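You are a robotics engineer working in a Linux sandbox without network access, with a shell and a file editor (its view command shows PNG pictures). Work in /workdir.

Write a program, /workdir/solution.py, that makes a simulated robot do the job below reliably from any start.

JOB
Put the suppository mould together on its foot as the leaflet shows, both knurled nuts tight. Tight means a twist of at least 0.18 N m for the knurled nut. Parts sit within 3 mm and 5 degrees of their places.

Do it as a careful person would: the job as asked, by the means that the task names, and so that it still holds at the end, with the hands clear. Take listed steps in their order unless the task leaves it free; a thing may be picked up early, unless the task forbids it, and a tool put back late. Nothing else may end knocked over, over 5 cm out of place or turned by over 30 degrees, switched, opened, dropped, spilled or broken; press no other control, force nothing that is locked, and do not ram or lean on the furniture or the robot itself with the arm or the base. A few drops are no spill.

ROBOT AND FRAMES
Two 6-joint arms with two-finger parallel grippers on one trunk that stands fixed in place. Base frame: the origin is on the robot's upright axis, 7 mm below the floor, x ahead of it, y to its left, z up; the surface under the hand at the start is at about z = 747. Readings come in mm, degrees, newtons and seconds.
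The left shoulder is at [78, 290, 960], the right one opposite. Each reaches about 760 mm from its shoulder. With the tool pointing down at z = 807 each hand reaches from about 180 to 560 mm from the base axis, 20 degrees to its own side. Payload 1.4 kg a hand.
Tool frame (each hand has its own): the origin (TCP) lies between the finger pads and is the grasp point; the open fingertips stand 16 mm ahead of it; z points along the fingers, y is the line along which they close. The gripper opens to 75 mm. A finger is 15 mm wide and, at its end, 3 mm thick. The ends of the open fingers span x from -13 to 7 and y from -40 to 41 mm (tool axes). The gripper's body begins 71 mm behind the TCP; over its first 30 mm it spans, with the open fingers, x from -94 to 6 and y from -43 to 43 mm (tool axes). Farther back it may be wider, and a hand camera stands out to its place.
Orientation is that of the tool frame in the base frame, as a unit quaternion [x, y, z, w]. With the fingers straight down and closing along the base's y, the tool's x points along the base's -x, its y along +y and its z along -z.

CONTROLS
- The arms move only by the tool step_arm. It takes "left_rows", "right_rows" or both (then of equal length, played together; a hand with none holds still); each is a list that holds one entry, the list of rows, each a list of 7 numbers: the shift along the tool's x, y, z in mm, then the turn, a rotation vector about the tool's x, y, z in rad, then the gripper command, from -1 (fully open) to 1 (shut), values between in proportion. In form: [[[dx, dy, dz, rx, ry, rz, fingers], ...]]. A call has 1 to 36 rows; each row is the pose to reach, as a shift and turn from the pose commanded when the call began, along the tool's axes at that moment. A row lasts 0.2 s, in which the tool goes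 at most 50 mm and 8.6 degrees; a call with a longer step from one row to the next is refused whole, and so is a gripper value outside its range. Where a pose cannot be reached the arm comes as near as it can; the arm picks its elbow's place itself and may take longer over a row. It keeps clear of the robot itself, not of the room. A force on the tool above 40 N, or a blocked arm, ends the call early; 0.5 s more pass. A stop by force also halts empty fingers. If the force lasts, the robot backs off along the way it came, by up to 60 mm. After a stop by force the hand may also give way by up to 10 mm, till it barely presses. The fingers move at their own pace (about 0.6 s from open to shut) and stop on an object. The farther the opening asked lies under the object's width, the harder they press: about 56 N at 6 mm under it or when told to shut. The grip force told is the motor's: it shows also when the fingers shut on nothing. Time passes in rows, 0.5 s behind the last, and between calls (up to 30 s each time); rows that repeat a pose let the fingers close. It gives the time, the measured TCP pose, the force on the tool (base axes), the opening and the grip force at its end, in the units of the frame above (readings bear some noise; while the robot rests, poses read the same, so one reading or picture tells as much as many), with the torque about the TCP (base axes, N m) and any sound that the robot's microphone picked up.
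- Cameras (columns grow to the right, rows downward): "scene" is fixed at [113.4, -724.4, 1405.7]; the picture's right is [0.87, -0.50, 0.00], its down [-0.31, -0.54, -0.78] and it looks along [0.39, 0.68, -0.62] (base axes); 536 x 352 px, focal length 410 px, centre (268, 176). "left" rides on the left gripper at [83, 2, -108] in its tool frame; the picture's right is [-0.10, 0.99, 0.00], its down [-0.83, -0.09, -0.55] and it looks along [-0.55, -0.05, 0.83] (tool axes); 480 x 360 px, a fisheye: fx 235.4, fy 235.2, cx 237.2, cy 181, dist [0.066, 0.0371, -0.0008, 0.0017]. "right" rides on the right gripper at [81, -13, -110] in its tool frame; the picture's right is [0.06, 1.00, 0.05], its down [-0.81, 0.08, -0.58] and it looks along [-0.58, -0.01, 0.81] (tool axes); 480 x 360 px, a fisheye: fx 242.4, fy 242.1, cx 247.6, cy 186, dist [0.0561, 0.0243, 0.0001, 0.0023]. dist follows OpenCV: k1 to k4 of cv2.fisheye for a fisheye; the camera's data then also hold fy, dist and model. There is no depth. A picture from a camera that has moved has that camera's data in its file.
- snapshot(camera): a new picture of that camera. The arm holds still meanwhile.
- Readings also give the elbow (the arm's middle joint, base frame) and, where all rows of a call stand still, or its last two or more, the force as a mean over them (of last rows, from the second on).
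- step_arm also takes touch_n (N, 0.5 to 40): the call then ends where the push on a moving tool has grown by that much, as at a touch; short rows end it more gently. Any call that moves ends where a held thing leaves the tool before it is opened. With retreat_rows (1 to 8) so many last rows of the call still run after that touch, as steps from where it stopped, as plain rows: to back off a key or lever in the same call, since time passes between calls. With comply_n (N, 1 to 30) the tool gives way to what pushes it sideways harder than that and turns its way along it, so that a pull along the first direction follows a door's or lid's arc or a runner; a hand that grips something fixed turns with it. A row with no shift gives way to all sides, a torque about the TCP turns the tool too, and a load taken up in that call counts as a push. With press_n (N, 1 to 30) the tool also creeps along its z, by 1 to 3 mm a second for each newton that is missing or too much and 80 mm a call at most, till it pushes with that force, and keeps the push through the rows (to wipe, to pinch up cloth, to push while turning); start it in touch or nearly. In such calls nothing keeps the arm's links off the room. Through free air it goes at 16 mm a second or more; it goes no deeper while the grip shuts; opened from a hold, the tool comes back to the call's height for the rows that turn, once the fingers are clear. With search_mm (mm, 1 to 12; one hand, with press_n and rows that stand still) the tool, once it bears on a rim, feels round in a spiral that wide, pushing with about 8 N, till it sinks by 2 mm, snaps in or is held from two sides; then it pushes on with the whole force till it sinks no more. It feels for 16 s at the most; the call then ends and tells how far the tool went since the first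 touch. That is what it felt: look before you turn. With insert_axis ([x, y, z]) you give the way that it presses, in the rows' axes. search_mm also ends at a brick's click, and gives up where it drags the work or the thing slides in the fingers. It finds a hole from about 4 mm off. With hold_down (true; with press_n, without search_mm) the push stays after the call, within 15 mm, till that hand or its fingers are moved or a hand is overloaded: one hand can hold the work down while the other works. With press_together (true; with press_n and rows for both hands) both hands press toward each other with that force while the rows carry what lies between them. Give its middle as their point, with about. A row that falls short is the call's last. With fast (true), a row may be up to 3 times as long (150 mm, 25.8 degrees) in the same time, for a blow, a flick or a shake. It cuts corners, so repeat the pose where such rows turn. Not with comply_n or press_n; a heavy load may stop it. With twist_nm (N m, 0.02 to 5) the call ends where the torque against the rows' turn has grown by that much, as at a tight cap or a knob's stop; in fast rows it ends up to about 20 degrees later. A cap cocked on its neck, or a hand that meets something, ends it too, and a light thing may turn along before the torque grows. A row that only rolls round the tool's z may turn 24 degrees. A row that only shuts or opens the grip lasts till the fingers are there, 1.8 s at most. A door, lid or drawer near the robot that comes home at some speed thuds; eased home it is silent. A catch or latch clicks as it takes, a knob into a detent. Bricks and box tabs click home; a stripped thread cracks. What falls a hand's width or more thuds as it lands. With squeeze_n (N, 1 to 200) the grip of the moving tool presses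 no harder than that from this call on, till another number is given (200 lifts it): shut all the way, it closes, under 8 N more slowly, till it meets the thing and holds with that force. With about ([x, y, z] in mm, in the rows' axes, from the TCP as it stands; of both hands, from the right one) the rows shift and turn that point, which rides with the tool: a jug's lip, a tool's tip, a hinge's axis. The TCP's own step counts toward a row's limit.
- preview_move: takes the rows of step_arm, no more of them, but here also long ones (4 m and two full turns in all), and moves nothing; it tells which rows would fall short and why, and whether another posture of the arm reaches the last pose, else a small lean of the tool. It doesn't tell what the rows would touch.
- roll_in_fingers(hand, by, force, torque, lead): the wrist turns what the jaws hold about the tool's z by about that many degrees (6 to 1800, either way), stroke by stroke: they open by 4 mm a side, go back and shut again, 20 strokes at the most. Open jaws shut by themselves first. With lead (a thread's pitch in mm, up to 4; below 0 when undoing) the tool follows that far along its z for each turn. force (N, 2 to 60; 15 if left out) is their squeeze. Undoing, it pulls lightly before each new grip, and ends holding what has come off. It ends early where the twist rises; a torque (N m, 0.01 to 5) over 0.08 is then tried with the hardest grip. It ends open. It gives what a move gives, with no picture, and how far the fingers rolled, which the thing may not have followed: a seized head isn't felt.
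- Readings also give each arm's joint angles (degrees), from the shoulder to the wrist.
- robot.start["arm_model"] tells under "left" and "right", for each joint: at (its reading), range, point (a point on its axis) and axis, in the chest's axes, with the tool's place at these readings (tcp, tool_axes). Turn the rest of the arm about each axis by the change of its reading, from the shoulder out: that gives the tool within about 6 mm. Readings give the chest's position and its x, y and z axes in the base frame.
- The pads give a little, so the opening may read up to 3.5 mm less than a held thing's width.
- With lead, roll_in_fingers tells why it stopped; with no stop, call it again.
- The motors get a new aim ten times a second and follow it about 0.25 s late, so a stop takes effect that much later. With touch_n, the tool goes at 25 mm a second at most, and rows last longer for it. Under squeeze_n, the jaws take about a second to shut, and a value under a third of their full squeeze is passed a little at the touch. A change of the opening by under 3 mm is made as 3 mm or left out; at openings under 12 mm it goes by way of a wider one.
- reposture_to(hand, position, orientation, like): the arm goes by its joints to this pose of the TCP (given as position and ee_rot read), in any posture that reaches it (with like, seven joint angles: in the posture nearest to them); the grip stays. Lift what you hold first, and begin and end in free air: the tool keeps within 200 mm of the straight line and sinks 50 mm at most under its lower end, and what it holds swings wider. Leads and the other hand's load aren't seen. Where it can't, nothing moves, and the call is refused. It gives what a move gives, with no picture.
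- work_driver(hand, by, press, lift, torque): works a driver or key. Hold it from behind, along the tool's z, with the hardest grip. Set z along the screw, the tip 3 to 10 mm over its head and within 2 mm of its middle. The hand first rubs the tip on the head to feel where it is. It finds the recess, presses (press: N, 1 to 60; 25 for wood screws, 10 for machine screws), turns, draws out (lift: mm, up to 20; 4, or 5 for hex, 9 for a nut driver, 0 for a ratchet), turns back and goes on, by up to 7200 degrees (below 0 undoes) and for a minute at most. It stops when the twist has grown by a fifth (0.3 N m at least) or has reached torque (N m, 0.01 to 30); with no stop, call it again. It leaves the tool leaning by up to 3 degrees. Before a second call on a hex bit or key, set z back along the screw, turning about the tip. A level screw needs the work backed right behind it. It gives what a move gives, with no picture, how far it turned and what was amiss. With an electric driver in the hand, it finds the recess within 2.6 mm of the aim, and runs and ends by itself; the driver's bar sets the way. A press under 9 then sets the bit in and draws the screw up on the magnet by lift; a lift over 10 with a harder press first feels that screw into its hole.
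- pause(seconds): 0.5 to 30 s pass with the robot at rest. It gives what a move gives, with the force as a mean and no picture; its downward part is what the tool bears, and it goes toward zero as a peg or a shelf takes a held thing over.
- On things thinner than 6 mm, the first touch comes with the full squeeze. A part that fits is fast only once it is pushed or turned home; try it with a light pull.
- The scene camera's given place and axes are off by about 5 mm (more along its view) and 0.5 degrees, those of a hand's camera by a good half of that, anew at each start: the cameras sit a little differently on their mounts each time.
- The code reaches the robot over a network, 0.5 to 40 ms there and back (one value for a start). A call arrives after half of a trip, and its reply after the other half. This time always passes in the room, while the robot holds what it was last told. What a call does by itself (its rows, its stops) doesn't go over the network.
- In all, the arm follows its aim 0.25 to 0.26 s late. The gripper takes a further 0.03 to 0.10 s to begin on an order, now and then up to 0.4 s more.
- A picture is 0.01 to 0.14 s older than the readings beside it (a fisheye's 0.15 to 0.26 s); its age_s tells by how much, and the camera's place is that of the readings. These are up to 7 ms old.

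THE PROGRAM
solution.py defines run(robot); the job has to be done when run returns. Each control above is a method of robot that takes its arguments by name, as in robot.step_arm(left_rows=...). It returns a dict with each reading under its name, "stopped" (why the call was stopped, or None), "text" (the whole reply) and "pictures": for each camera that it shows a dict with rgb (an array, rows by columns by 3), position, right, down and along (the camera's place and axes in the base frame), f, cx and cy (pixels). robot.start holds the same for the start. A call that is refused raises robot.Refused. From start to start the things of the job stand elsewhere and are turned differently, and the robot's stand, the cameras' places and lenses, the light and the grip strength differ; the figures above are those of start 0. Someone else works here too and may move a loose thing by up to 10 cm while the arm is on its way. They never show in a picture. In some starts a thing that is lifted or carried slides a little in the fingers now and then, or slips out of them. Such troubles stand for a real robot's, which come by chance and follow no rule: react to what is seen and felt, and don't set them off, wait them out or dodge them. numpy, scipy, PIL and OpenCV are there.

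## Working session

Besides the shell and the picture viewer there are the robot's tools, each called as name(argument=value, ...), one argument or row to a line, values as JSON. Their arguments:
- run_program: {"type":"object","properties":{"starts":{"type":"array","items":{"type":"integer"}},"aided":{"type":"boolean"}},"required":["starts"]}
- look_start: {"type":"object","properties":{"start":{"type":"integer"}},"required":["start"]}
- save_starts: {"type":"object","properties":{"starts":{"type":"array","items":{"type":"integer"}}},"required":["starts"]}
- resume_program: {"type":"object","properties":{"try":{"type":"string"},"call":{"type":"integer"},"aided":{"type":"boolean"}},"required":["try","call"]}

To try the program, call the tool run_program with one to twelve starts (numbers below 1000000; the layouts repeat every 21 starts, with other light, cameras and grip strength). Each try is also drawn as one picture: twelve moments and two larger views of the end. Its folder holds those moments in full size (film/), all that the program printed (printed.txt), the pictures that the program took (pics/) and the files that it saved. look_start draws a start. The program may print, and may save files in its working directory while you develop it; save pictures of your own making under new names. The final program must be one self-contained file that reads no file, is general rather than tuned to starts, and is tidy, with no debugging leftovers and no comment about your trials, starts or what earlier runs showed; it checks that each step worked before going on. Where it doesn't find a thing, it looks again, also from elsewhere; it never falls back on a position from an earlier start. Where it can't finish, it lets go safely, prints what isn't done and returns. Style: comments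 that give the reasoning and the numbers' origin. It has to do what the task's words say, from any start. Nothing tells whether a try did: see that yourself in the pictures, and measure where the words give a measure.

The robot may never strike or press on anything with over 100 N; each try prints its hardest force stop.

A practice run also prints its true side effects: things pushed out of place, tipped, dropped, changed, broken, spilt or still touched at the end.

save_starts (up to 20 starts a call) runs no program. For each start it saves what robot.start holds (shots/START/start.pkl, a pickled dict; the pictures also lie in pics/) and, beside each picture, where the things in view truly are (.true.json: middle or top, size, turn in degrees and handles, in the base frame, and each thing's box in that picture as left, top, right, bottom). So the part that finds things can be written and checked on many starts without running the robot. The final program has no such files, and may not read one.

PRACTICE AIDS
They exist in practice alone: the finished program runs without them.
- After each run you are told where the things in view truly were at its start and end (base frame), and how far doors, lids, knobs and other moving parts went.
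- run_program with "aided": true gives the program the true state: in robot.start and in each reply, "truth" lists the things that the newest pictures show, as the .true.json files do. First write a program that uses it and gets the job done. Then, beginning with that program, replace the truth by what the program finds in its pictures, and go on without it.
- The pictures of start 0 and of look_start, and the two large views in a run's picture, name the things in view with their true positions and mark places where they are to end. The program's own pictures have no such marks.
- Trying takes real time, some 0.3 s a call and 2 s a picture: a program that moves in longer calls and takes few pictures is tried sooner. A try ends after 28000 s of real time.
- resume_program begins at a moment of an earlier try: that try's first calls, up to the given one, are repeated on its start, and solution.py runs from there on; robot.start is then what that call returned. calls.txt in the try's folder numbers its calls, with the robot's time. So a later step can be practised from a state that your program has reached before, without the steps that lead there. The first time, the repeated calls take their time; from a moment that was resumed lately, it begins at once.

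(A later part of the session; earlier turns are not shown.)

```bash
cd /workdir; cat > t0.py <<'E'
import pickle,numpy as np
np.set_printoptions(precision=2,suppress=True,linewidth=160)
d=pickle.load(open('shots/0/start.pkl','rb'))
p=d['pictures']['scene']
def hit(u,v,z):
    r=p['right']*(u-p['cx'])/p['f']+p['down']*(v-p['cy'])/p['f']+p['along']
    return p['position']+r*(z-p['position'][2])/r[2]
for u,v in [(336,139),(436,250),(512,226),(120,115),(308,82)]: print(hit(u,v,747))
for s in range(22):
    d=pickle.load(open(f'shots/{s}/start.pkl','rb'))
    p=d['pictures']['scene']
    print(s,d['chest position'],d['chest axes'][0],d['left_position'],d['right_position'],p['position'],p['f'],p['rgb'].shape, p.get('dist'))
for s in range(4):
    d=pickle.load(open(f'shots/{s}/start.pkl','rb'))
    for h in ('left','right'):
        m=d['arm_model'][h]; P=np.array(m['point']);A=np.array(m['axis']);T=np.array(m['tool_axes'])
        W=P[5]+A[5]*((P[6]-P[5])@A[5])
        up=P[3]-P[1]; fo=P[4]-P[3]; wr=W-P[4]
        rad=(P[1]-P[0])*[1,1,0]; r0=np.linalg.norm(rad); rad=np.cross(A[1],[0,0,1])
        el=lambda v: np.degrees(np.arctan2(v[2],v@rad))
        q=m['at']
        print(h,P[0],np.array([r0,np.linalg.norm(up),np.linalg.norm(fo),np.linalg.norm(wr)]),T@(np.array(m['tcp'])-W), np.array([el(up)+q[1],el(fo)+q[1]+q[3],el(wr)+q[1]+q[3]+q[4]]),q)
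        p=d['pictures'][h]
        from scipy.spatial.transform import Rotation as R
        Rt=R.from_quat(d[h+'_ee_rot']).as_matrix()
        print('    cam',Rt.T@(p['position']-d[h+'_position']),Rt.T@p['along'],Rt.T@p['right'],p['f'],p['cx'],p['cy'],p['dist'])
E
python3 t0.py
```

```text
[788.97  45.86 747.  ]
[ 710.47 -399.83  747.  ]
[ 912.9  -435.54  747.  ]
[278.84 501.89 747.  ]
[932.2  398.71 747.  ]
0 [0.0, 0.0, 960.1] [1.0, 0.0001, 0.0] [302.3, 145.7, 967.5] [289.2, -164.6, 1006.4] [ 113.4 -724.4 1405.7] 409.9 (352, 536, 3) None
1 [0.0, -0.1, 959.9] [1.0, 0.0, 0.0] [272.4, 33.1, 987.0] [318.9, -231.8, 986.6] [ 146.7 -602.2 1575.3] 423.2 (352, 536, 3) None
2 [-0.0, 0.2, 959.9] [1.0, 0.0, 0.0] [342.4, 196.6, 954.8] [283.6, -431.2, 970.9] [ 417.6 -700.  1598.6] 409.1 (352, 536, 3) None
3 [0.1, 0.1, 960.0] [1.0, -0.0005, 0.0] [278.6, 438.0, 961.0] [304.1, -137.5, 962.3] [ 181.6 -724.1 1417.4] 474.8 (352, 536, 3) None
4 [-0.2, -0.2, 960.0] [1.0, -0.0001, 0.0] [297.3, 311.7, 962.5] [302.3, -387.5, 958.2] [ -17.5  967.9 1539. ] 483.6 (352, 536, 3) None
5 [0.0, 0.0, 960.0] [1.0, 0.0, 0.0] [314.9, 106.6, 953.4] [332.7, -209.2, 952.3] [-109.  -808.3 1754.1] 483.6 (352, 536, 3) None
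6 [0.0, 0.0, 960.0] [1.0, 0.0, 0.0] [266.0, 68.7, 1012.9] [240.9, -486.5, 983.8] [ 277.1  115.4 1784.6] 401.9 (352, 536, 3) None
7 [0.0, 0.0, 959.9] [1.0, -0.0004, 0.0] [299.2, 153.0, 989.3] [264.7, -464.5, 966.2] [ 299.5  971.8 1693. ] 483.6 (352, 536, 3) None
8 [0.1, 0.0, 959.9] [1.0, -0.0002, 0.0] [269.2, 52.5, 954.2] [238.6, -489.6, 983.5] [ 351.4  547.9 1477.2] 439.3 (352, 536, 3) None
9 [-0.0, -0.0, 960.1] [1.0, -0.0002, 0.0] [319.4, 96.5, 961.6] [313.3, -115.6, 960.1] [  19.3 -984.4 1606.9] 483.6 (352, 536, 3) None
10 [-0.0, -0.2, 960.1] [1.0, -0.0001, 0.0] [270.2, 322.6, 1026.7] [307.6, -378.0, 956.0] [    9.8 -1121.4  2044.6] 483.6 (352, 536, 3) None
11 [-0.1, 0.0, 959.9] [1.0, 0.0004, 0.0] [315.2, 104.4, 958.6] [253.0, -99.4, 1012.6] [ 105.5 -876.3 1477.6] 412.5 (352, 536, 3) None
12 [0.1, 0.1, 960.2] [1.0, -0.0001, 0.0] [265.9, 65.5, 969.8] [292.0, -160.6, 989.3] [-363.1  614.7 2183.4] 483.6 (352, 536, 3) None
13 [0.0, -0.1, 959.9] [1.0, 0.0, 0.0] [264.9, 62.7, 983.7] [307.1, -547.5, 959.0] [ 197.8  908.2 1520.4] 483.6 (352, 536, 3) None
14 [0.1, 0.0, 959.9] [1.0, -0.0001, 0.0] [262.0, 79.2, 998.0] [234.0, -493.4, 1022.3] [  80.4   -6.3 1828.1] 417.8 (352, 536, 3) None
15 [-0.0, 0.1, 959.9] [1.0, 0.0, 0.0] [273.4, 6.1, 963.6] [279.9, -276.9, 1008.0] [  58.1 -920.8 1461.6] 403.2 (352, 536, 3) None
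16 [0.1, -0.3, 960.0] [1.0, -0.0001, 0.0] [313.2, 242.5, 958.9] [268.6, -67.0, 1005.0] [  -9.6 -918.8 1578.9] 483.6 (352, 536, 3) None
17 [-0.1, 0.2, 959.9] [1.0, -0.0003, 0.0] [274.0, 444.8, 964.8] [249.5, -479.2, 961.4] [  41.3  433.6 1665.8] 345.4 (352, 536, 3) None
18 [-0.1, -0.0, 960.2] [1.0, 0.0, 0.0] [331.4, 217.2, 968.6] [263.4, -75.4, 990.8] [ 152.   216.2 1844.1] 395.8 (352, 536, 3) None
19 [0.0, 0.0, 960.0] [1.0, -0.0004, 0.0] [308.4, 125.0, 1002.9] [245.8, -483.1, 1005.5] [ 254.2 -705.6 1601.4] 478.6 (352, 536, 3) None
20 [0.1, 0.0, 960.1] [1.0, -0.0004, 0.0] [249.9, 114.6, 1019.9] [252.7, -479.3, 958.0] [-587.   688.7 1967.4] 483.6 (352, 536, 3) None
21 [0.0, 0.1, 959.9] [1.0, 0.0001, 0.0] [306.8, 130.7, 1004.0] [254.7, -474.8, 963.8] [ 237.5 -353.7 1749.6] 405.6 (352, 536, 3) None
left [ 60.  300.  -40.9] [ 20.05 264.01 252.22  74.03] [ 44.05   0.06 166.23] [ 90.01 103.75  90.05] [28.57, 11.07, 0.0, 95.18, 73.13, 90.37, 28.32]
    cam [  82.41    1.27 -108.8 ] [-0.55 -0.05  0.83] [-0.1   0.99 -0.  ] 235.4 237.2 181.0 [ 0.07  0.04 -0.    0.  ]
right [  60.  -300.   -40.9] [ 19.95 264.04 252.32  74.  ] [ 44.05   0.05 166.26] [ 89.99 103.75  89.96] [26.15, 7.29, 0.0, 90.86, 81.71, 89.56, 25.93]
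    cam [  79.17  -13.62 -108.16] [-0.58 -0.01  0.81] [0.06 1.   0.05] 242.4 247.6 186.0 [0.06 0.02 0.   0.  ]
left [ 60.  300.  -40.9] [ 20.02 263.95 252.2   74.05] [ 44.     0.   166.23] [ 90.   103.77  90.08] [46.35, 21.37, 0.0, 77.4, 80.58, 90.35, 46.07]
    cam [  79.79    2.47 -111.48] [-0.62 -0.05  0.79] [-0.01  1.    0.06] 239.3 236.4 179.7 [0.05 0.02 0.   0.  ]
right [  60.  -300.   -40.9] [ 19.99 264.02 252.24  73.96] [ 43.99   0.02 166.36] [ 90.   103.75  90.01] [12.5, 8.23, 0.0, 94.29, 77.4, 89.59, 12.51]
    cam [  75.1   -12.85 -106.31] [-0.58  0.12  0.8 ] [ 0.19  0.98 -0.01] 244.3 240.1 182.5 [0.09 0.03 0.   0.  ]
left [ 60.  300.  -40.9] [ 20.02 263.99 252.17  74.03] [ 43.94  -0.05 166.29] [ 90.   103.76  90.  ] [17.5, 15.65, 0.0, 92.48, 71.97, 89.8, 17.48]
    cam [  82.04   10.86 -109.52] [-0.6  -0.11  0.79] [-0.21  0.98 -0.02] 219.5 241.6 180.4 [0.09 0.04 0.   0.  ]
right [  60.  -300.   -40.9] [ 19.95 263.98 252.18  74.02] [ 44.01  -0.04 166.26] [ 89.98 103.77  90.06] [-25.63, 5.62, 0.0, 100.83, 73.52, 90.86, -25.57]
    cam [  80.12  -14.28 -108.13] [-0.56  0.07  0.83] [ 0.03  1.   -0.06] 245.9 253.1 186.7 [ 0.07  0.04 -0.    0.  ]
left [ 60.  300.  -40.9] [ 19.99 263.96 252.2   74.03] [ 44.04  -0.03 166.32] [ 89.99 103.77  90.02] [-27.69, 5.36, 0.0, 103.28, 71.16, 90.22, -27.37]
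    cam [  78.51   12.33 -109.59] [-0.61  0.01  0.79] [-0.01  1.   -0.02] 245.5 232.6 182.1 [ 0.09  0.02 -0.    0.  ]
right [  60.  -300.   -40.9] [ 19.97 264.05 252.23  73.95] [ 44.06  -0.04 166.3 ] [ 90.   103.75  90.04] [29.19, 12.59, 0.0, 94.59, 72.46, 89.52, 29.13]
    cam [  85.39   -8.13 -106.86] [-0.57  0.04  0.82] [0.15 0.99 0.05] 231.3 229.9 182.7 [0.03 0.04 0.   0.  ]
```

```bash
mkdir -p /workdir/src && cd /workdir && cat > src/base0.py <<'E'
import numpy as np, cv2, pickle
from scipy.spatial.transform import Rotation as Rot
np.set_printoptions(precision=1, suppress=True, linewidth=160)
SIDE = {"left": 1.0, "right": -1.0}
def rot(v): return Rot.from_rotvec(v).as_matrix()
def rotvec(R): return Rot.from_matrix(R).as_rotvec()
def rx(d): return rot([np.radians(d), 0, 0])
def ry(d): return rot([0, np.radians(d), 0])
def rz(d): return rot([0, 0, np.radians(d)])
def pose(R=np.eye(3), p=(0, 0, 0)):
    T = np.eye(4); T[:3, :3] = R; T[:3, 3] = p
    return T
def inv(T): return pose(T[:3, :3].T, -T[:3, :3].T @ T[:3, 3])
DOWN = np.diag([-1.0, 1.0, -1.0])
def ik(hand, T):
    R, p = T[:3, :3], T[:3, 3]
    w = p - R @ [44.0, 0, 166.3] - [60, 300 * SIDE[hand], 960]
    az = np.arctan2(w[1], w[0])
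    M = rot([0, 0, -az]) @ R
    z = M[:, 2]
    q5 = np.arcsin(np.clip(z[1], -1, 1))
    pitch = np.arctan2(z[2], z[0])
    if pitch > np.pi / 2: pitch -= 2 * np.pi
    x0 = np.array([np.sin(pitch), 0, -np.cos(pitch)])
    q6 = np.arctan2(np.cross(x0, M[:, 0]) @ z, x0 @ M[:, 0])
    r = np.hypot(w[0], w[1]) - 20 - 74 * np.cos(pitch); h = w[2] - 74 * np.sin(pitch)
    d = np.hypot(r, h)
    c = (264 ** 2 + d * d - 252.2 ** 2) / (2 * 264 * d)
    if abs(c) > 1: return None
    e1 = np.arctan2(h, r) + np.arccos(c)
    e2 = np.arctan2(h - 264 * np.sin(e1), r - 264 * np.cos(e1))
    e1, e2, pitch, az, q5, q6 = np.degrees([e1, e2, pitch, az, q5, q6])
    q2 = 90 - e1; q3 = 103.76 - e2 - q2; q4 = 90 - pitch - q2 - q3
    s = -SIDE[hand]
    return np.array([s * az, q2, 0, q3, q4, 90 - s * q5, s * q6])
def measured(r, hand): return pose(Rot.from_quat(r[hand + "_ee_rot"]).as_matrix(), r[hand + "_position"])
class Bot:
    def __init__(s, robot):
        s.robot = robot; s.r = robot.start; s.log = [("start", robot.start)]
        s.cmd = {h: measured(s.r, h) for h in SIDE}
        s.grip = {h: -1.0 for h in SIDE}
    def T(s, h): return measured(s.r, h)
    def note(s, tag, r, h):
        s.r = {**s.r, **r}; s.log.append((tag, r, {k: v.copy() for k, v in s.cmd.items()}))
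        T = s.T(h)
        print(tag, h, "t", r.get("t"), "p", T[:3, 3], "err", T[:3, 3] - s.cmd[h][:3, 3], np.degrees(rotvec(T[:3, :3] @ s.cmd[h][:3, :3].T)), "F", s.r[h + "_ft_force"], s.r[h + "_wrist_torque"], "op", s.r[h + "_opening"], s.r[h + "_gripper_force"], "stop", r["stopped"])
    def go(s, h, T, grip=None, mm=40, deg=8, hold=0, **kw):
        if grip is not None: s.grip[h] = 1 - 2 * grip / 75
        D = inv(s.cmd[h]) @ T
        v = rotvec(D[:3, :3])
        n = int(min(36 - hold, max(1, np.ceil(np.linalg.norm(D[:3, 3]) / mm), np.ceil(np.degrees(np.linalg.norm(v)) / deg))))
        rows = [[*map(float, D[:3, 3] * (i + 1) / n), *map(float, v * (i + 1) / n), s.grip[h]] for i in range(n)]
        rows += [rows[-1]] * hold
        r = s.robot.step_arm(**{h + "_rows": [rows]}, **kw)
        s.cmd[h] = T.copy()
        s.note("go", r, h)
        return r
    def rep(s, h, T):
        r = s.robot.reposture_to(hand=h, position=T[:3, 3].tolist(), orientation=Rot.from_matrix(T[:3, :3]).as_quat().tolist(), like=ik(h, T).tolist())
        s.cmd[h] = T.copy(); s.note("rep", r, h)
        return r
    def snap(s, c):
        r = s.robot.snapshot(camera=c); s.log.append(("snap", {**s.r, **r}, None)); return r
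    def save(s): pickle.dump(s.log, open("log.pkl", "wb"))
E
cat > src/e1.py <<'E'
def run(robot):
    import os, time
    print(os.getcwd(), os.cpu_count(), [a for a in dir(robot) if not a.startswith('_')])
    b = Bot(robot)
    for h in SIDE: print(ik(h, b.T(h)), b.r[h + "_joint angles"])
    h = "right"
    r = b.go(h, pose(DOWN, [420, -200, 950])); print(r["text"], list(r), list(r["pictures"]))
    r = b.snap(h); print(r["text"], list(r), list(r["pictures"]))
    for y in (-60, -170, -280):
        for x, z in ((690, 990), (640, 880)):
            T = pose(rz(-10) @ ry(-35) @ DOWN, [x + (y + 170) * .17, y, z])
            print(ik(h, T))
            b.go(h, T); b.snap(h)
    b.go(h, pose(DOWN, [420, -200, 950]))
    r = b.rep(h, pose(rz(80) @ DOWN, [500, -160, 870])); print(r["text"])
    b.snap(h)
    b.snap("scene")
    b.save()
E
cat src/base0.py src/e1.py > solution.py
```

```text
(no output)
```

run_program(
  starts=[0],
  aided=true,
)

```text
start 0: the program ran to its end; ended at 12 s after 18 calls; force stops 0; side effects: none; picture: runs/004_start0/film.png
truly, at the start (base frame, mm): tip plate middle [477.0, 156.0, 754.0], turned 107.0 degrees; barrel plate middle [678.0, -182.0, 756.0], turned -92.0 degrees; pouring frame middle [639.0, 132.0, 752.0], turned 96.0 degrees; guide pin middle [470.0, -330.0, 753.0], turned 166.0 degrees; guide pin middle [399.0, -88.0, 753.0], turned -11.0 degrees; dust lid middle [444.0, -413.0, 759.0], turned 111.0 degrees; knurled nut middle [439.0, -177.0, 761.0], turned 52.0 degrees; knurled nut middle [440.0, 31.0, 761.0], turned 170.0 degrees; pin block middle [496.0, -13.0, 763.0], turned -136.0 degrees; mould foot middle [574.0, -147.0, 779.0], turned -100.0 degrees
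truly, at the end (base frame, mm): tip plate middle [477.0, 156.0, 754.0], turned 107.0 degrees; barrel plate middle [678.0, -182.0, 756.0], turned -92.0 degrees; pouring frame middle [639.0, 132.0, 752.0], turned 96.0 degrees; guide pin middle [470.0, -330.0, 753.0], turned 166.0 degrees; guide pin middle [399.0, -88.0, 753.0], turned -11.0 degrees; dust lid middle [444.0, -413.0, 759.0], turned 111.0 degrees; knurled nut middle [439.0, -177.0, 761.0], turned 52.0 degrees; knurled nut middle [440.0, 31.0, 761.0], turned 170.0 degrees; mould foot middle [574.0, -147.0, 779.0], turned -100.0 degrees; pin block middle [496.0, -13.0, 763.0], turned -136.0 degrees; leaflet middle [837.0, -199.0, 890.0], turned -101.0 degrees
.0, 1.0, 0.0], [0.0, 0.0, 1.0]] ['stopped', 'text', 't', 'left_position', 'left_ee_rot', 'left_ft_force', 'left_wrist_torque', 'left_opening', 'left_gripper_force', 'left_joint angles', 'left_elbow', 'right_position', 'right_ee_rot', 'right_ft_force', 'right_wrist_torque', 'right_opening', 'right_gripper_force', 'right_joint angles', 'right_elbow', "right joints allow a turn about the tool's z of", 'chest position', 'chest axes', 'truth', 'pictures'] []
taken ['stopped', 'text', 'taken', 'truth', 'pictures'] ['right']
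None
go right t 2.5 p [ 507.1 -156.8  967. ] err [-201.6  -96.8  -23. ] [ 2.8 23.6  7.2] F [-5.5, -1.8, -2.7] [0.02, -0.05, -0.01] op 75.0 0.0 stop None
None
go right t 3.9 p [ 417.7 -162.1  876.5] err [-241.  -102.1   -3.5] [ 2.5 24.9  7. ] F [3.2, 1.2, -0.2] [0.01, 0.05, 0.01] op 75.0 0.1 stop None
None
go right t 5.3 p [ 502.7 -266.2  965.9] err [-187.3  -96.2  -24.1] [ 2.  23.1  6.2] F [-6.5, -0.2, -2.0] [-0.02, -0.04, -0.04] op 75.0 0.0 stop None
[ 15.1  60.    0.   41.1  46.5 104.1  21. ]
go right t 6.7 p [ 415.4 -274.2  878.7] err [-224.6 -104.2   -1.3] [ 2.  24.4  6.2] F [2.3, 0.1, 0.2] [-0.04, 0.03, -0.02] op 75.0 0.0 stop None
None
go right t 8.1 p [ 497.6 -378.4  968.9] err [-173.7  -98.4  -21.1] [ 1.9 23.2  6.2] F [-5.0, 0.7, -2.2] [-0.01, -0.01, -0.02] op 75.0 0.1 stop None
[ 3.4 46.9  0.  65.5 33.4 97.7 11.1]
go right t 9.5 p [ 407.7 -383.5  877.1] err [-213.6 -103.5   -2.9] [ 2.2 24.5  6.3] F [3.4, -0.7, 0.0] [0.02, 0.04, -0.01] op 75.0 0.1 stop None
go right t 11.1 p [ 292.3 -343.4  980.6] err [-127.7 -143.4   30.6] [ 1.8 13.9  3.2] F [0.9, -0.1, -0.1] [0.02, -0.01, -0.01] op 75.0 0.0 stop None
rep right t 12.3 p [ 498.3 -157.9  870.8] err [-1.7  2.1  0.8] [ 0.1 -0.1 -0.1] F [-5.4, -1.9, -0.6] [-0.02, -0.05, -0.02] op 75.0 0.1 stop None
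t: 12.3
left_position: [302.4, 145.9, 967.5]
left_ee_rot: [0.002, 1.0, 0.0, 0.006]
left_ft_force: [-0.7, -0.3, 0.2]
left_wrist_torque: [0.02, -0.02, -0.01]
left_opening: 75.0
left_gripper_force: 0.1
left_joint angles: [28.5, 11.1, 0.0, 95.2, 73.1, 90.4, 28.3]
left_elbow: [122.2, 265.8, 1219.0]
right_position: [498.3, -157.9, 870.8]
right_ee_rot: [-0.642, 0.767, 0.0, 0.001]
right_ft_force: [-5.4, -1.9, -0.6]
right_wrist_torque: [-0.02, -0.05, -0.02]
right_opening: 75.0
right_gripper_force: 0.1
right_joint angles: [22.6, 52.9, 0.0, 52.6, 74.3, 90.0, -57.4]
right_elbow: [273.0, -210.9, 1118.9]
chest position: [0.0, 0.0, 960.1]
chest axes: [[1.0, 0.0001, 0.0], [-0.0001, 1.0, 0.0], [0.0, 0.0, 1.0]]
```

```bash
cd /workdir; ls -R runs/004_start0 | head -60; head -c 2500 runs/004_start0/printed.txt; cat runs/004_start0/calls.txt | cut -c1-200
```

```text
runs/004_start0:
calls.txt
film
film.png
log.pkl
pics
printed.txt
solution.py

runs/004_start0/film:
00_0s.png
01_0s.png
02_5s.png
03_5s.png
04_5s.png
05_11s.png
06_11s.png
07_12s.png
08_12s.png
09_12s.png
10_12s.png
11_12s.png

runs/004_start0/pics:
000_left.json
000_left.png
000_right.json
000_right.png
000_scene.json
000_scene.png
002_right.json
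002_right.png
004_right.json
004_right.png
006_right.json
006_right.png
009_right.json
009_right.png
011_right.json
011_right.png
013_right.json
013_right.png
015_right.json
015_right.png
019_right.json
019_right.png
020_scene.json
020_scene.png
/workdir/runs/004_start0 2 ['Refused', 'start']
[28.5 11.1  0.  95.1 73.2 90.3 28.3] [28.6, 11.1, 0.0, 95.2, 73.1, 90.4, 28.3]
[26.1  7.3  0.  90.8 81.8 89.5 25.9] [26.2, 7.3, 0.0, 90.9, 81.7, 89.6, 25.9]
go right t 1.4 p [ 417.2 -198.4  953.9] err [-2.8  1.6  3.9] [ 0.2 -0.2 -0.2] F [-4.3, -0.4, -0.8] [-0.02, -0.01, -0.04] op 75.0 0.1 stop None
t: 1.4
left_position: [302.4, 145.8, 967.5]
left_ee_rot: [0.002, 1.0, 0.0, 0.006]
left_ft_force: [0.3, -0.4, 0.1]
left_wrist_torque: [0.0, 0.02, -0.02]
left_opening: 75.0
left_gripper_force: 0.1
left_joint angles: [28.5, 11.1, 0.0, 95.2, 73.1, 90.4, 28.3]
left_elbow: [122.2, 265.8, 1219.0]
right_position: [417.2, -198.4, 953.9]
right_ee_rot: [0.002, 1.0, 0.002, 0.002]
right_ft_force: [-4.3, -0.4, -0.8]
right_wrist_torque: [-0.02, -0.01, -0.04]
right_opening: 75.0
right_gripper_force: 0.1
right_joint angles: [14.2, 32.3, 0.0, 68.9, 78.6, 89.9, 14.3]
right_elbow: [216.0, -261.0, 1183.0]
right joints allow a turn about the tool's z of: [100.0, -130.0]
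chest position: [0.0, 0.0, 960.1]
chest axes: [[1.0, 0.0, 0.0], [0.0, 1.0, 0.0], [0.0, 0.0, 1.0]] ['stopped', 'text', 't', 'left_position', 'left_ee_rot', 'left_ft_force', 'left_wrist_torque', 'left_opening', 'left_gripper_force', 'left_joint angles', 'left_elbow', 'right_position', 'right_ee_rot', 'right_ft_force', 'right_wrist_torque', 'right_opening', 'right_gripper_force', 'right_joint angles', 'right_elbow', "right joints allow a turn about the tool's z of", 'chest position', 'chest axes', 'truth', 'pictures'] []
taken ['stopped', 'text', 'taken', 'truth', 'pictures'] ['right']
None
go right t 2.5 p [ 507.1 -156.8  967. ] err [-201.6  -96.8  -23. ] [ 2.8 23.6  7.2] F [-5.5, -1.8, -2.7] [0.02, -0.05, -0.01] op 75.0 0.0 stop None
None
go right t 3.9 p [ 417.7 -162.1  876.5] err [-241.  -102.1   -3.5] [ 2.5 24.9  7. ] F [3.2, 1.2, -0.2] [0.01, 0.05, 0.01] op 75.0 0.1 stop None
None
go right t 5.3 p [ 502.7 -266.2  965.9] err [-187.3  -96.2  -24.1] [ 2.  23.1  6.2] F [-6.5, -0.2, -2.0] [-0.02, -0.04, -0.04] op 75.0 0.0 stop None
[ 15.1  60.    0.   41.1  46.5 104.1  21. ]
go right t 6.7 p [ 415.4 -274.2  878.7] err [-224.6 -104.2   -1.3] [ 2.  24.4  6.2] F [2.3, 0.1, 0.2] [-0.04, 0.03, -0.02] op 75.0 0.0 stop None
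None
go right t 8.1 p [ 497.6 -378.4  968.9] err [-173.7  -98.4  -21.1] [ 1.9 23.2  6.2] F [-5.0, 0.7, -2.2] [-0.01, -0.01, -0.02] op 75.0 0.1 stop None
[ 3.4 46.9  0.  65.5 33.4 97.7 11.1]
go right t 9.5 p [ 407.7 -383.5  877.1] err [-213.6 -103.5   -2.9] [ 21 1.4 s step_arm
2 1.4 s snapshot
3 2.5 s step_arm
4 2.6 s snapshot
5 3.9 s step_arm
6 4.0 s snapshot
7 5.3 s step_arm
8 5.4 s snapshot
9 6.7 s step_arm
10 6.8 s snapshot
11 8.1 s step_arm
12 8.2 s snapshot
13 9.5 s step_arm
14 9.5 s snapshot
15 11.1 s step_arm
16 12.3 s reposture_to
17 12.3 s snapshot
18 12.3 s snapshot
```

View /workdir/runs/004_start0/film.png

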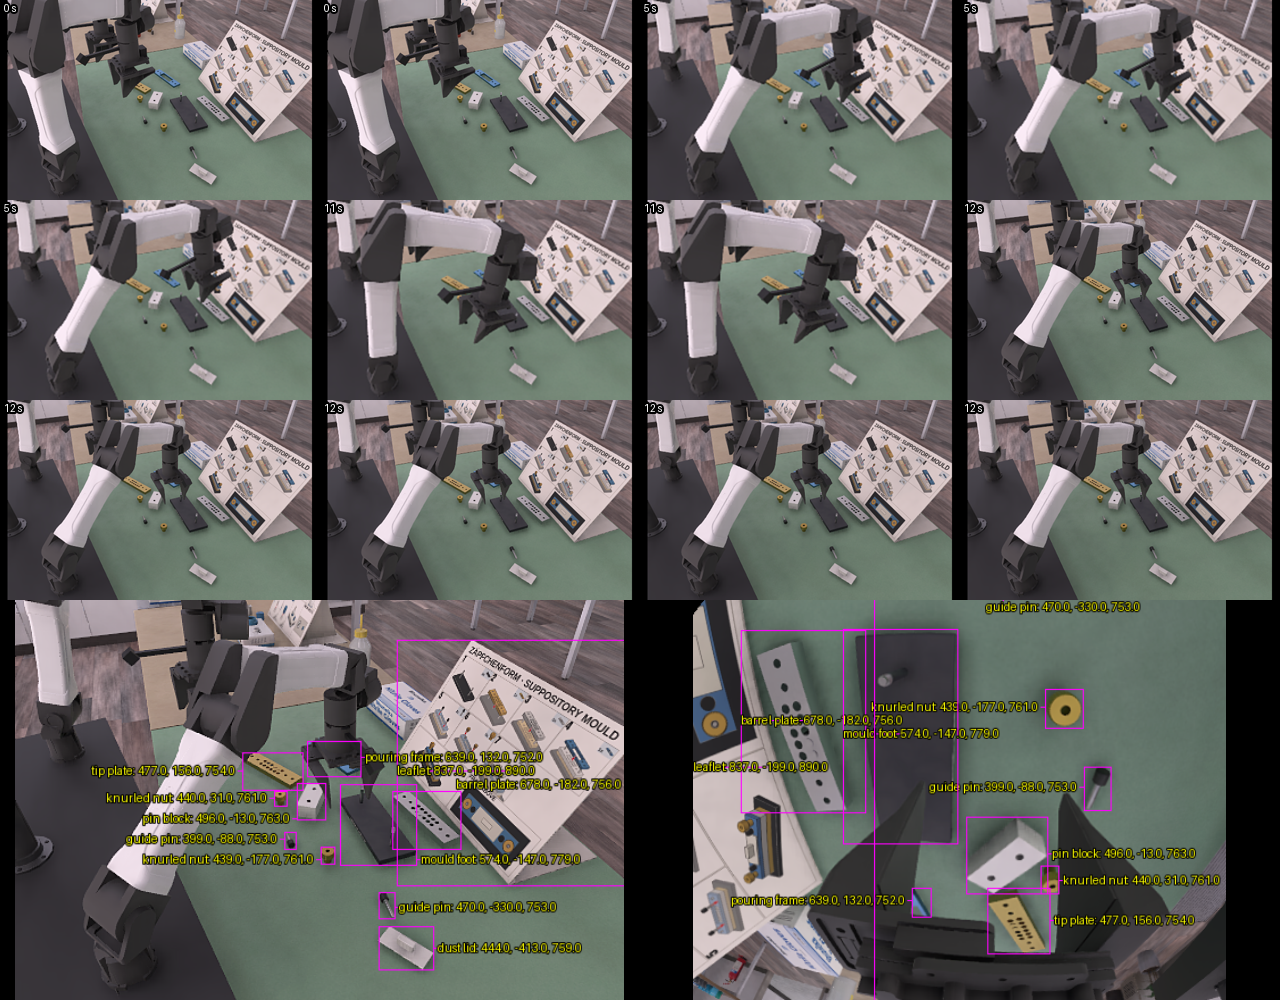

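```bash
cd /workdir && cat > src/e1.py <<'E'
def run(robot):
    b = Bot(robot)
    h = "right"
    b.rep(h, pose(ry(-40) @ DOWN, [550, -200, 900]))
    for y in (-90, -200, -310):
        for x, z in ((745, 950), (715, 870)):
            T = pose(rz(-5) @ ry(-62) @ DOWN, [x + (y + 170) * .1, y, z])
            while ik(h, T) is None or ik(h,T)[3] < 25: T[0, 3] -= 5
            print(T[:3,3], ik(h, T))
            b.go(h, T); b.snap(h)
    b.go(h, pose(ry(-40) @ DOWN, [550, -200, 900]))
    # look at the foot from the side
    b.go(h, pose(ry(-30) @ DOWN, [540, -150, 830])); b.snap(h)
    b.go(h, pose(ry(-30) @ DOWN, [540, -215, 830])); b.snap(h)
    b.go(h, pose(ry(-30) @ DOWN, [562, -215, 830])); b.snap(h)
    b.go(h, pose(ry(-30) @ DOWN, [562, -215, 790])); b.snap(h)
    b.go(h, b.cmd[h], grip=0, hold=5, squeeze_n=30); b.snap(h)
    for i in range(4):
        b.go(h, pose(ry(-30) @ DOWN, [562-5*(i+1), -215-25*(i+1), 790]), mm=10); r = b.snap(h)
        print([t for t in r["truth"] if t["name"] == "mould foot"])
    b.go(h, b.cmd[h], grip=50, hold=3)
    b.go(h, pose(ry(-30) @ DOWN, [540, -315, 880])); b.snap(h)
    b.snap("scene")
    b.save()
E
cat src/base0.py src/e1.py > solution.py
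```

```text
(no output)
```

run_program(
  starts=[0],
  aided=true,
)

```text
start 0: the program ran to its end; ended at 28 s after 36 calls; force stops 0; side effects: none; picture: runs/005_start0/film.png
truly, at the start (base frame, mm): tip plate middle [477.0, 156.0, 754.0], turned 107.0 degrees; barrel plate middle [678.0, -182.0, 756.0], turned -92.0 degrees; pouring frame middle [639.0, 132.0, 752.0], turned 96.0 degrees; guide pin middle [470.0, -330.0, 753.0], turned 166.0 degrees; guide pin middle [399.0, -88.0, 753.0], turned -11.0 degrees; dust lid middle [444.0, -413.0, 759.0], turned 111.0 degrees; knurled nut middle [439.0, -177.0, 761.0], turned 52.0 degrees; knurled nut middle [440.0, 31.0, 761.0], turned 170.0 degrees; pin block middle [496.0, -13.0, 763.0], turned -136.0 degrees; mould foot middle [574.0, -147.0, 779.0], turned -100.0 degrees
truly, at the end (base frame, mm): tip plate middle [477.0, 156.0, 754.0], turned 107.0 degrees; barrel plate middle [678.0, -182.0, 756.0], turned -92.0 degrees; pouring frame middle [639.0, 132.0, 752.0], turned 96.0 degrees; guide pin middle [470.0, -330.0, 753.0], turned 166.0 degrees; guide pin middle [399.0, -88.0, 753.0], turned -11.0 degrees; dust lid middle [444.0, -413.0, 759.0], turned 111.0 degrees; knurled nut middle [439.0, -177.0, 761.0], turned 52.0 degrees; knurled nut middle [440.0, 31.0, 761.0], turned 170.0 degrees; mould foot middle [559.0, -177.0, 779.0], turned -98.0 degrees; leaflet middle [837.0, -199.0, 890.0], turned -101.0 degrees; pin block middle [496.0, -13.0, 763.0], turned -136.0 degrees; wash bottle middle [799.0, -652.0, 845.0], turned -97.0 degrees
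7] [-0.02, 0.02, -0.05] op 75.0 0.1 stop None
[ 701. -310.  870.] [  0.1  50.    0.   79.2 -11.   94.5   2.4]
go right t 9.6 p [ 700.5 -309.   861.2] err [-0.5  1.  -8.8] [ 0.1  1.  -0.3] F [4.3, 0.1, -0.8] [0.01, 0.03, -0.01] op 75.0 0.0 stop None
go right t 11.1 p [ 553.2 -196.7  893.2] err [ 3.2  3.3 -6.8] [0.1 0.2 0.5] F [3.4, 0.8, -1.1] [0.0, -0.03, 0.04] op 75.0 0.1 stop None
go right t 12.3 p [ 541.2 -148.2  832.6] err [1.2 1.8 2.6] [ 0.1 -0.4  0.4] F [-4.5, -2.1, 0.5] [-0.06, -0.02, 0.02] op 75.0 0.0 stop None
go right t 13.3 p [ 539.8 -213.2  820.8] err [-0.2  1.8 -9.2] [-0.2  1.3 -0.2] F [3.0, 0.5, -0.6] [-0.03, 0.02, -0.04] op 75.0 0.0 stop None
go right t 14.1 p [ 565.6 -210.5  838.6] err [3.6 4.5 8.6] [ 0.3 -1.3 -0.2] F [-4.0, 0.0, -0.7] [0.06, -0.06, -0.03] op 75.0 0.0 stop None
go right t 14.8 p [ 566.3 -210.8  798.4] err [4.3 4.2 8.4] [ 0.1 -0.7 -0.1] F [1.9, 0.4, 0.7] [-0.04, 0.05, -0.05] op 75.0 0.1 stop None
go right t 19.4 p [ 565.6 -218.   796.6] err [ 3.6 -3.   6.6] [-1.2 -0.6 -0.5] F [-0.5, -1.4, 2.0] [0.04, 0.01, -0.01] op 7.4 28.7 stop None
go right t 20.6 p [ 566.3 -223.4  796.7] err [ 9.3 16.6  6.7] [ 2.  -1.7  1.1] F [1.5, 3.2, 0.9] [-0.06, 0.03, -0.05] op 7.4 27.9 stop None
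[{'name': 'mould foot', 'centre': [574.0, -147.0, 779.0], 'size': [207.0, 80.0, 64.0], 'yaw': -100.0, 'tilt': 0, 'foot_top_z': [747.0, 811.0]}]
go right t 21.8 p [ 566.4 -225.   796.8] err [14.4 40.   6.8] [ 4.2 -3.6  4. ] F [4.3, 8.9, 0.5] [-0.5, 0.07, -0.13] op 7.6 29.9 stop None
[{'name': 'mould foot', 'centre': [574.0, -147.0, 779.0], 'size': [207.0, 80.0, 64.0], 'yaw': -100.0, 'tilt': 0, 'foot_top_z': [747.0, 811.0]}]
go right t 23.0 p [ 563.9 -233.1  796.4] err [16.9 56.9  6.4] [ 5.9 -4.1  6.7] F [2.7, 10.8, -0.1] [-0.6, -0.23, -0.02] op 8.3 33.1 stop None
[{'name': 'mould foot', 'centre': [570.0, -154.0, 779.0], 'size': [207.0, 80.0, 64.0], 'yaw': -100.0, 'tilt': 0, 'foot_top_z': [747.0, 811.0]}]
go right t 24.7 p [ 557.1 -252.8  794.9] err [15.1 62.2  4.9] [ 7.4 -3.5  7.9] F [2.3, 11.3, 0.0] [-0.49, -0.2, -0.05] op 8.5 29.0 stop None
[{'name': 'mould foot', 'centre': [560.0, -173.0, 779.0], 'size': [207.0, 80.0, 64.0], 'yaw': -98.0, 'tilt': 0, 'foot_top_z': [747.0, 811.0]}]
go right t 26.3 p [ 555.5 -272.9  792.6] err [13.5 42.1  2.6] [ 6.  -2.9  4.7] F [3.1, 7.1, 0.0] [-0.06, 0.0, -0.01] op 50.8 2.9 stop None
go right t 27.4 p [ 539.4 -313.   874.8] err [-0.6  2.  -5.2] [ 0.9  0.3 -0.2] F [-0.6, -0.5, -1.1] [0.04, -0.05, 0.01] op 50.4 0.1 stop None
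```

```bash
cd /workdir; cat > mont.py <<'E'
import sys,cv2,glob,numpy as np
# usage: mont.py out cols scale [rot] files...
out,cols,sc=sys.argv[1],int(sys.argv[2]),float(sys.argv[3]); fs=sys.argv[4:]
ro=fs[0]=='rot'
if ro: fs=fs[1:]
ims=[]
for f in fs:
    im=cv2.imread(f)
    if ro: im=im[::-1,::-1]
    im=cv2.resize(im,None,fx=sc,fy=sc,interpolation=cv2.INTER_CUBIC if sc>1 else cv2.INTER_AREA)
    cv2.putText(im,f.split('/')[-1][:-4],(3,12),0,.45,(0,255,255),1); ims.append(im)
H=max(i.shape[0] for i in ims);W=max(i.shape[1] for i in ims)
M=np.zeros((H*-(-len(ims)//cols),W*cols,3),np.uint8)
for k,i in enumerate(ims): M[k//cols*H:k//cols*H+i.shape[0],k%cols*W:k%cols*W+i.shape[1]]=i
cv2.imwrite(out,M)
E
ls runs/005_start0/pics/*.png | xargs -n1 basename | tr '\n' ' '; F=($(ls runs/005_start0/pics/*_right.png)); python3 mont.py v/a.png 2 2 rot ${F[1]} ${F[3]} ${F[5]} ${F[4]}
```

```text
000_left.png 000_right.png 000_scene.png 003_right.png 005_right.png 008_right.png 010_right.png 012_right.png 014_right.png 018_right.png 020_right.png 022_right.png 024_right.png 027_right.png 029_right.png 031_right.png 033_right.png 036_right.png 039_right.png 040_scene.png 
```

View /workdir/v/a.png

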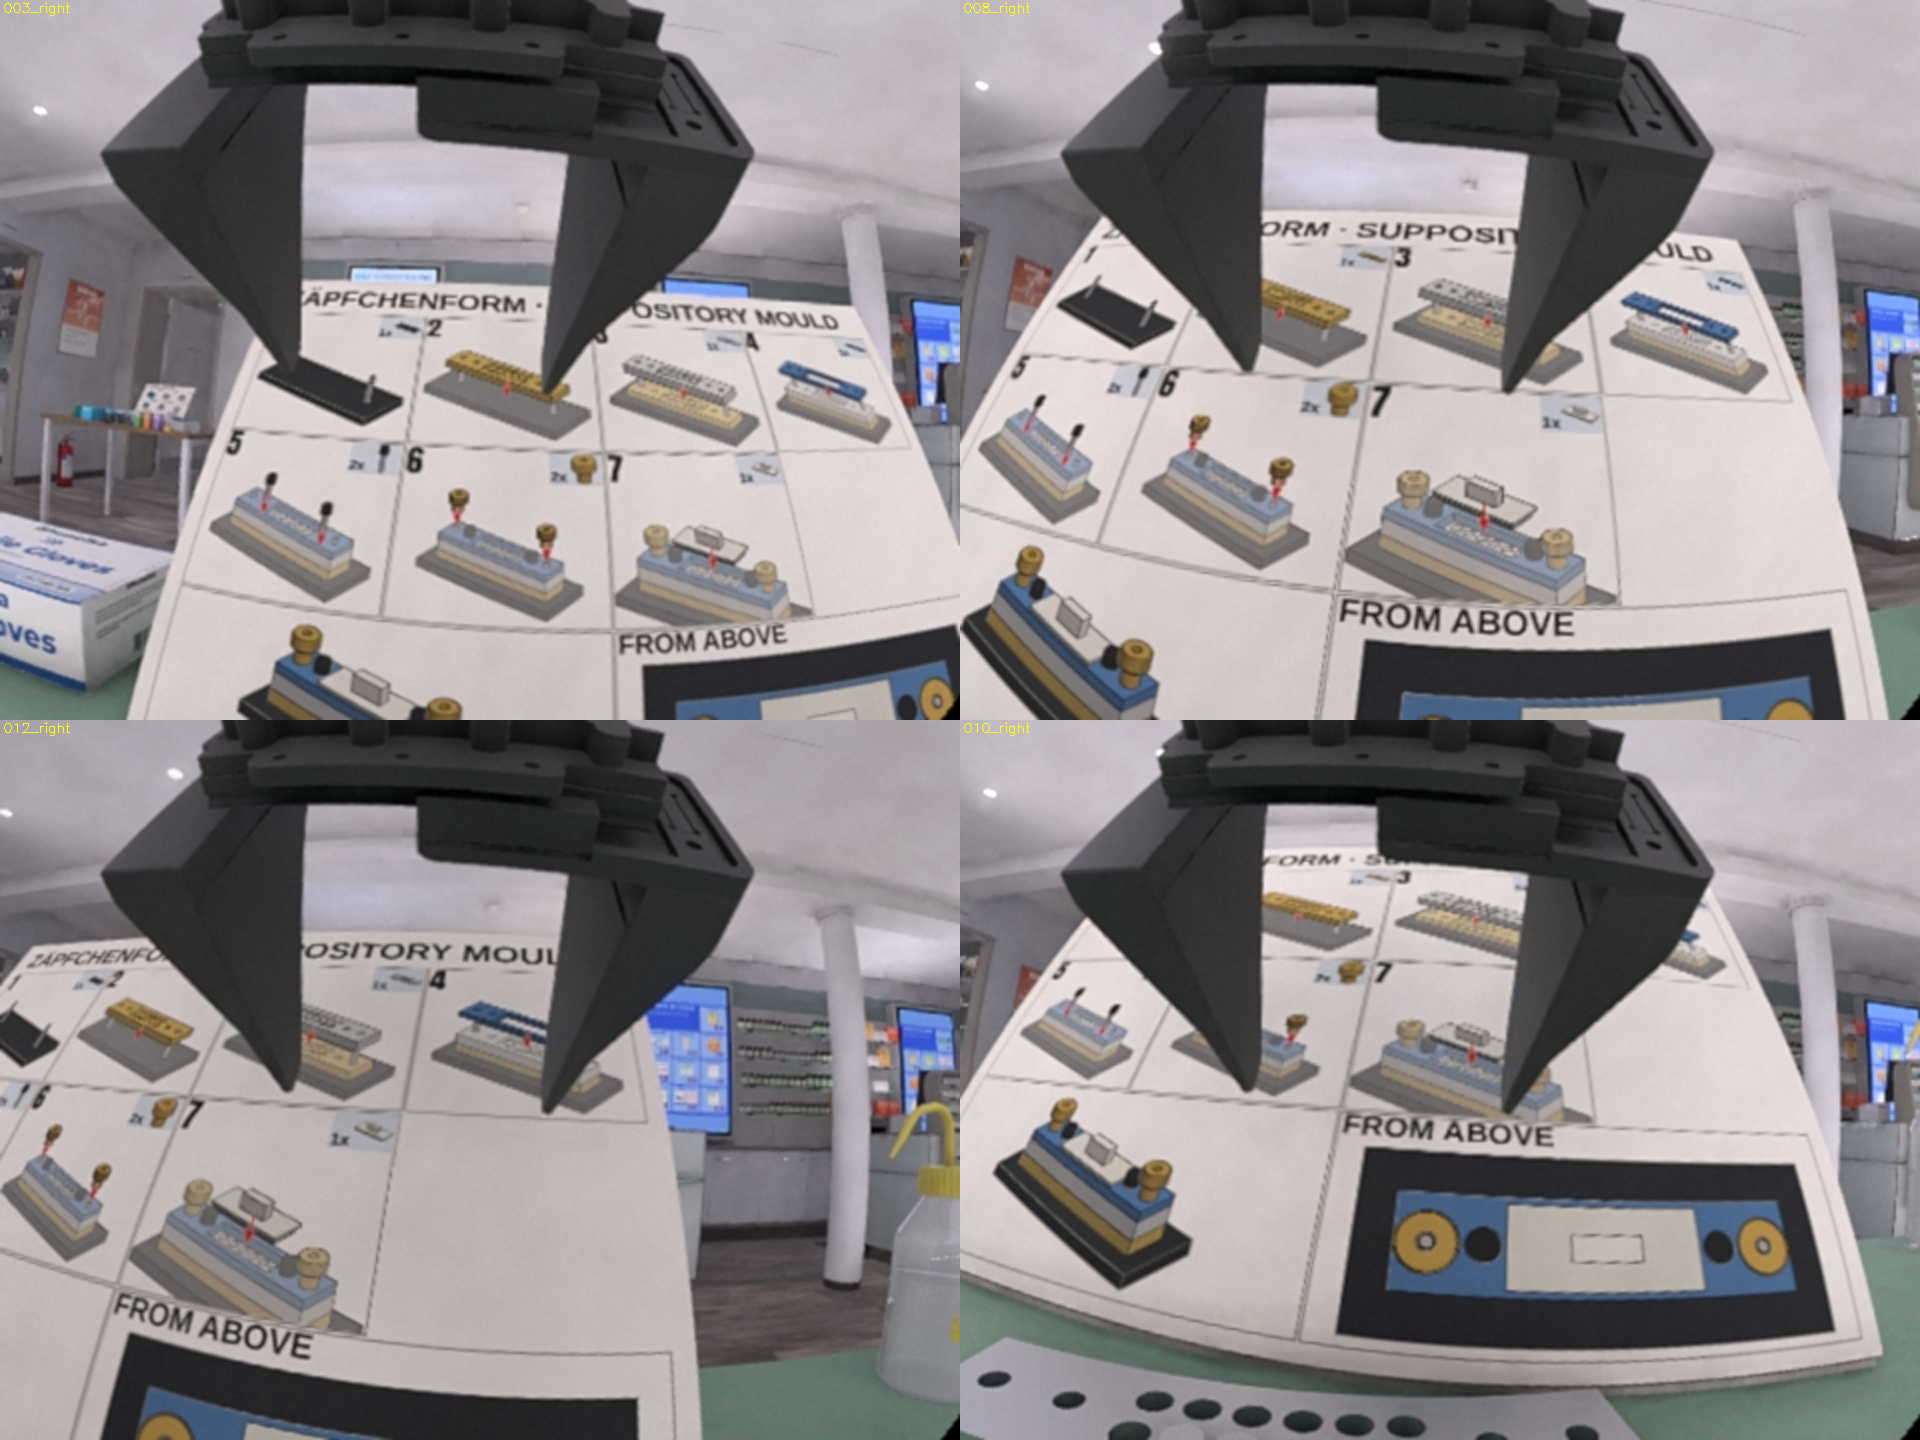

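```bash
cd /workdir; P=runs/005_start0/pics; python3 mont.py v/a.png 2 1.7 rot $P/018_right.png $P/020_right.png $P/027_right.png runs/004_start0/pics/019_right.png; head -12 runs/005_start0/printed.txt | cut -c1-170
```

```text
rep right t 1.1 p [ 551.3 -197.9  908.6] err [1.3 2.1 8.6] [ 0.8 -0.7  0.2] F [-0.3, 0.5, 1.8] [0.0, 0.05, -0.03] op 75.0 0.1 stop None
[713. -90. 950.] [ 22.7  64.4   0.   32.4  24.2 114.3  13.9]
go right t 2.9 p [713.9 -90.6 960.5] err [ 0.9 -0.6 10.5] [ 0.5 -0.4  0.2] F [-6.7, -2.9, -1.4] [0.09, -0.05, -0.01] op 75.0 0.1 stop None
[723. -90. 870.] [ 22.4  69.3   0.   41.   10.7 113.9  13.7]
go right t 4.1 p [724.  -87.7 885. ] err [ 1.   2.3 15. ] [ 0.5 -0.6  0.1] F [1.4, 0.1, 0.6] [-0.03, 0.06, 0.03] op 75.0 0.1 stop None
[ 742. -200.  950.] [ 11.3  60.9   0.   39.5  18.5 104.3   7.8]
go right t 5.7 p [ 739.  -200.7  933.6] err [ -3.   -0.7 -16.4] [-0.1  1.4 -0.5] F [-5.9, -0.5, -1.3] [0.04, -0.07, -0.05] op 75.0 0.1 stop None
[ 712. -200.  870.] [ 11.9  55.2   0.   68.9  -5.1 104.9   8.1]
go right t 6.9 p [ 711.4 -200.2  856.2] err [ -0.6  -0.2 -13.8] [-0.2  1.5 -0.1] F [5.0, -0.1, -1.0] [0.05, 0.06, 0.02] op 75.0 0.2 stop None
[ 731. -310.  950.] [ 0.1 52.2  0.  56.1  9.8 94.5  2.4]
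go right t 8.4 p [ 731.  -310.2  938. ] err [  0.   -0.2 -12. ] [ 0.1  1.  -0.4] F [3.0, 0.2, -0.7] [-0.02, 0.02, -0.05] op 75.0 0.1 stop None
[ 701. -310.  870.] [  0.1  50.    0.   79.2 -11.   94.5   2.4]
```

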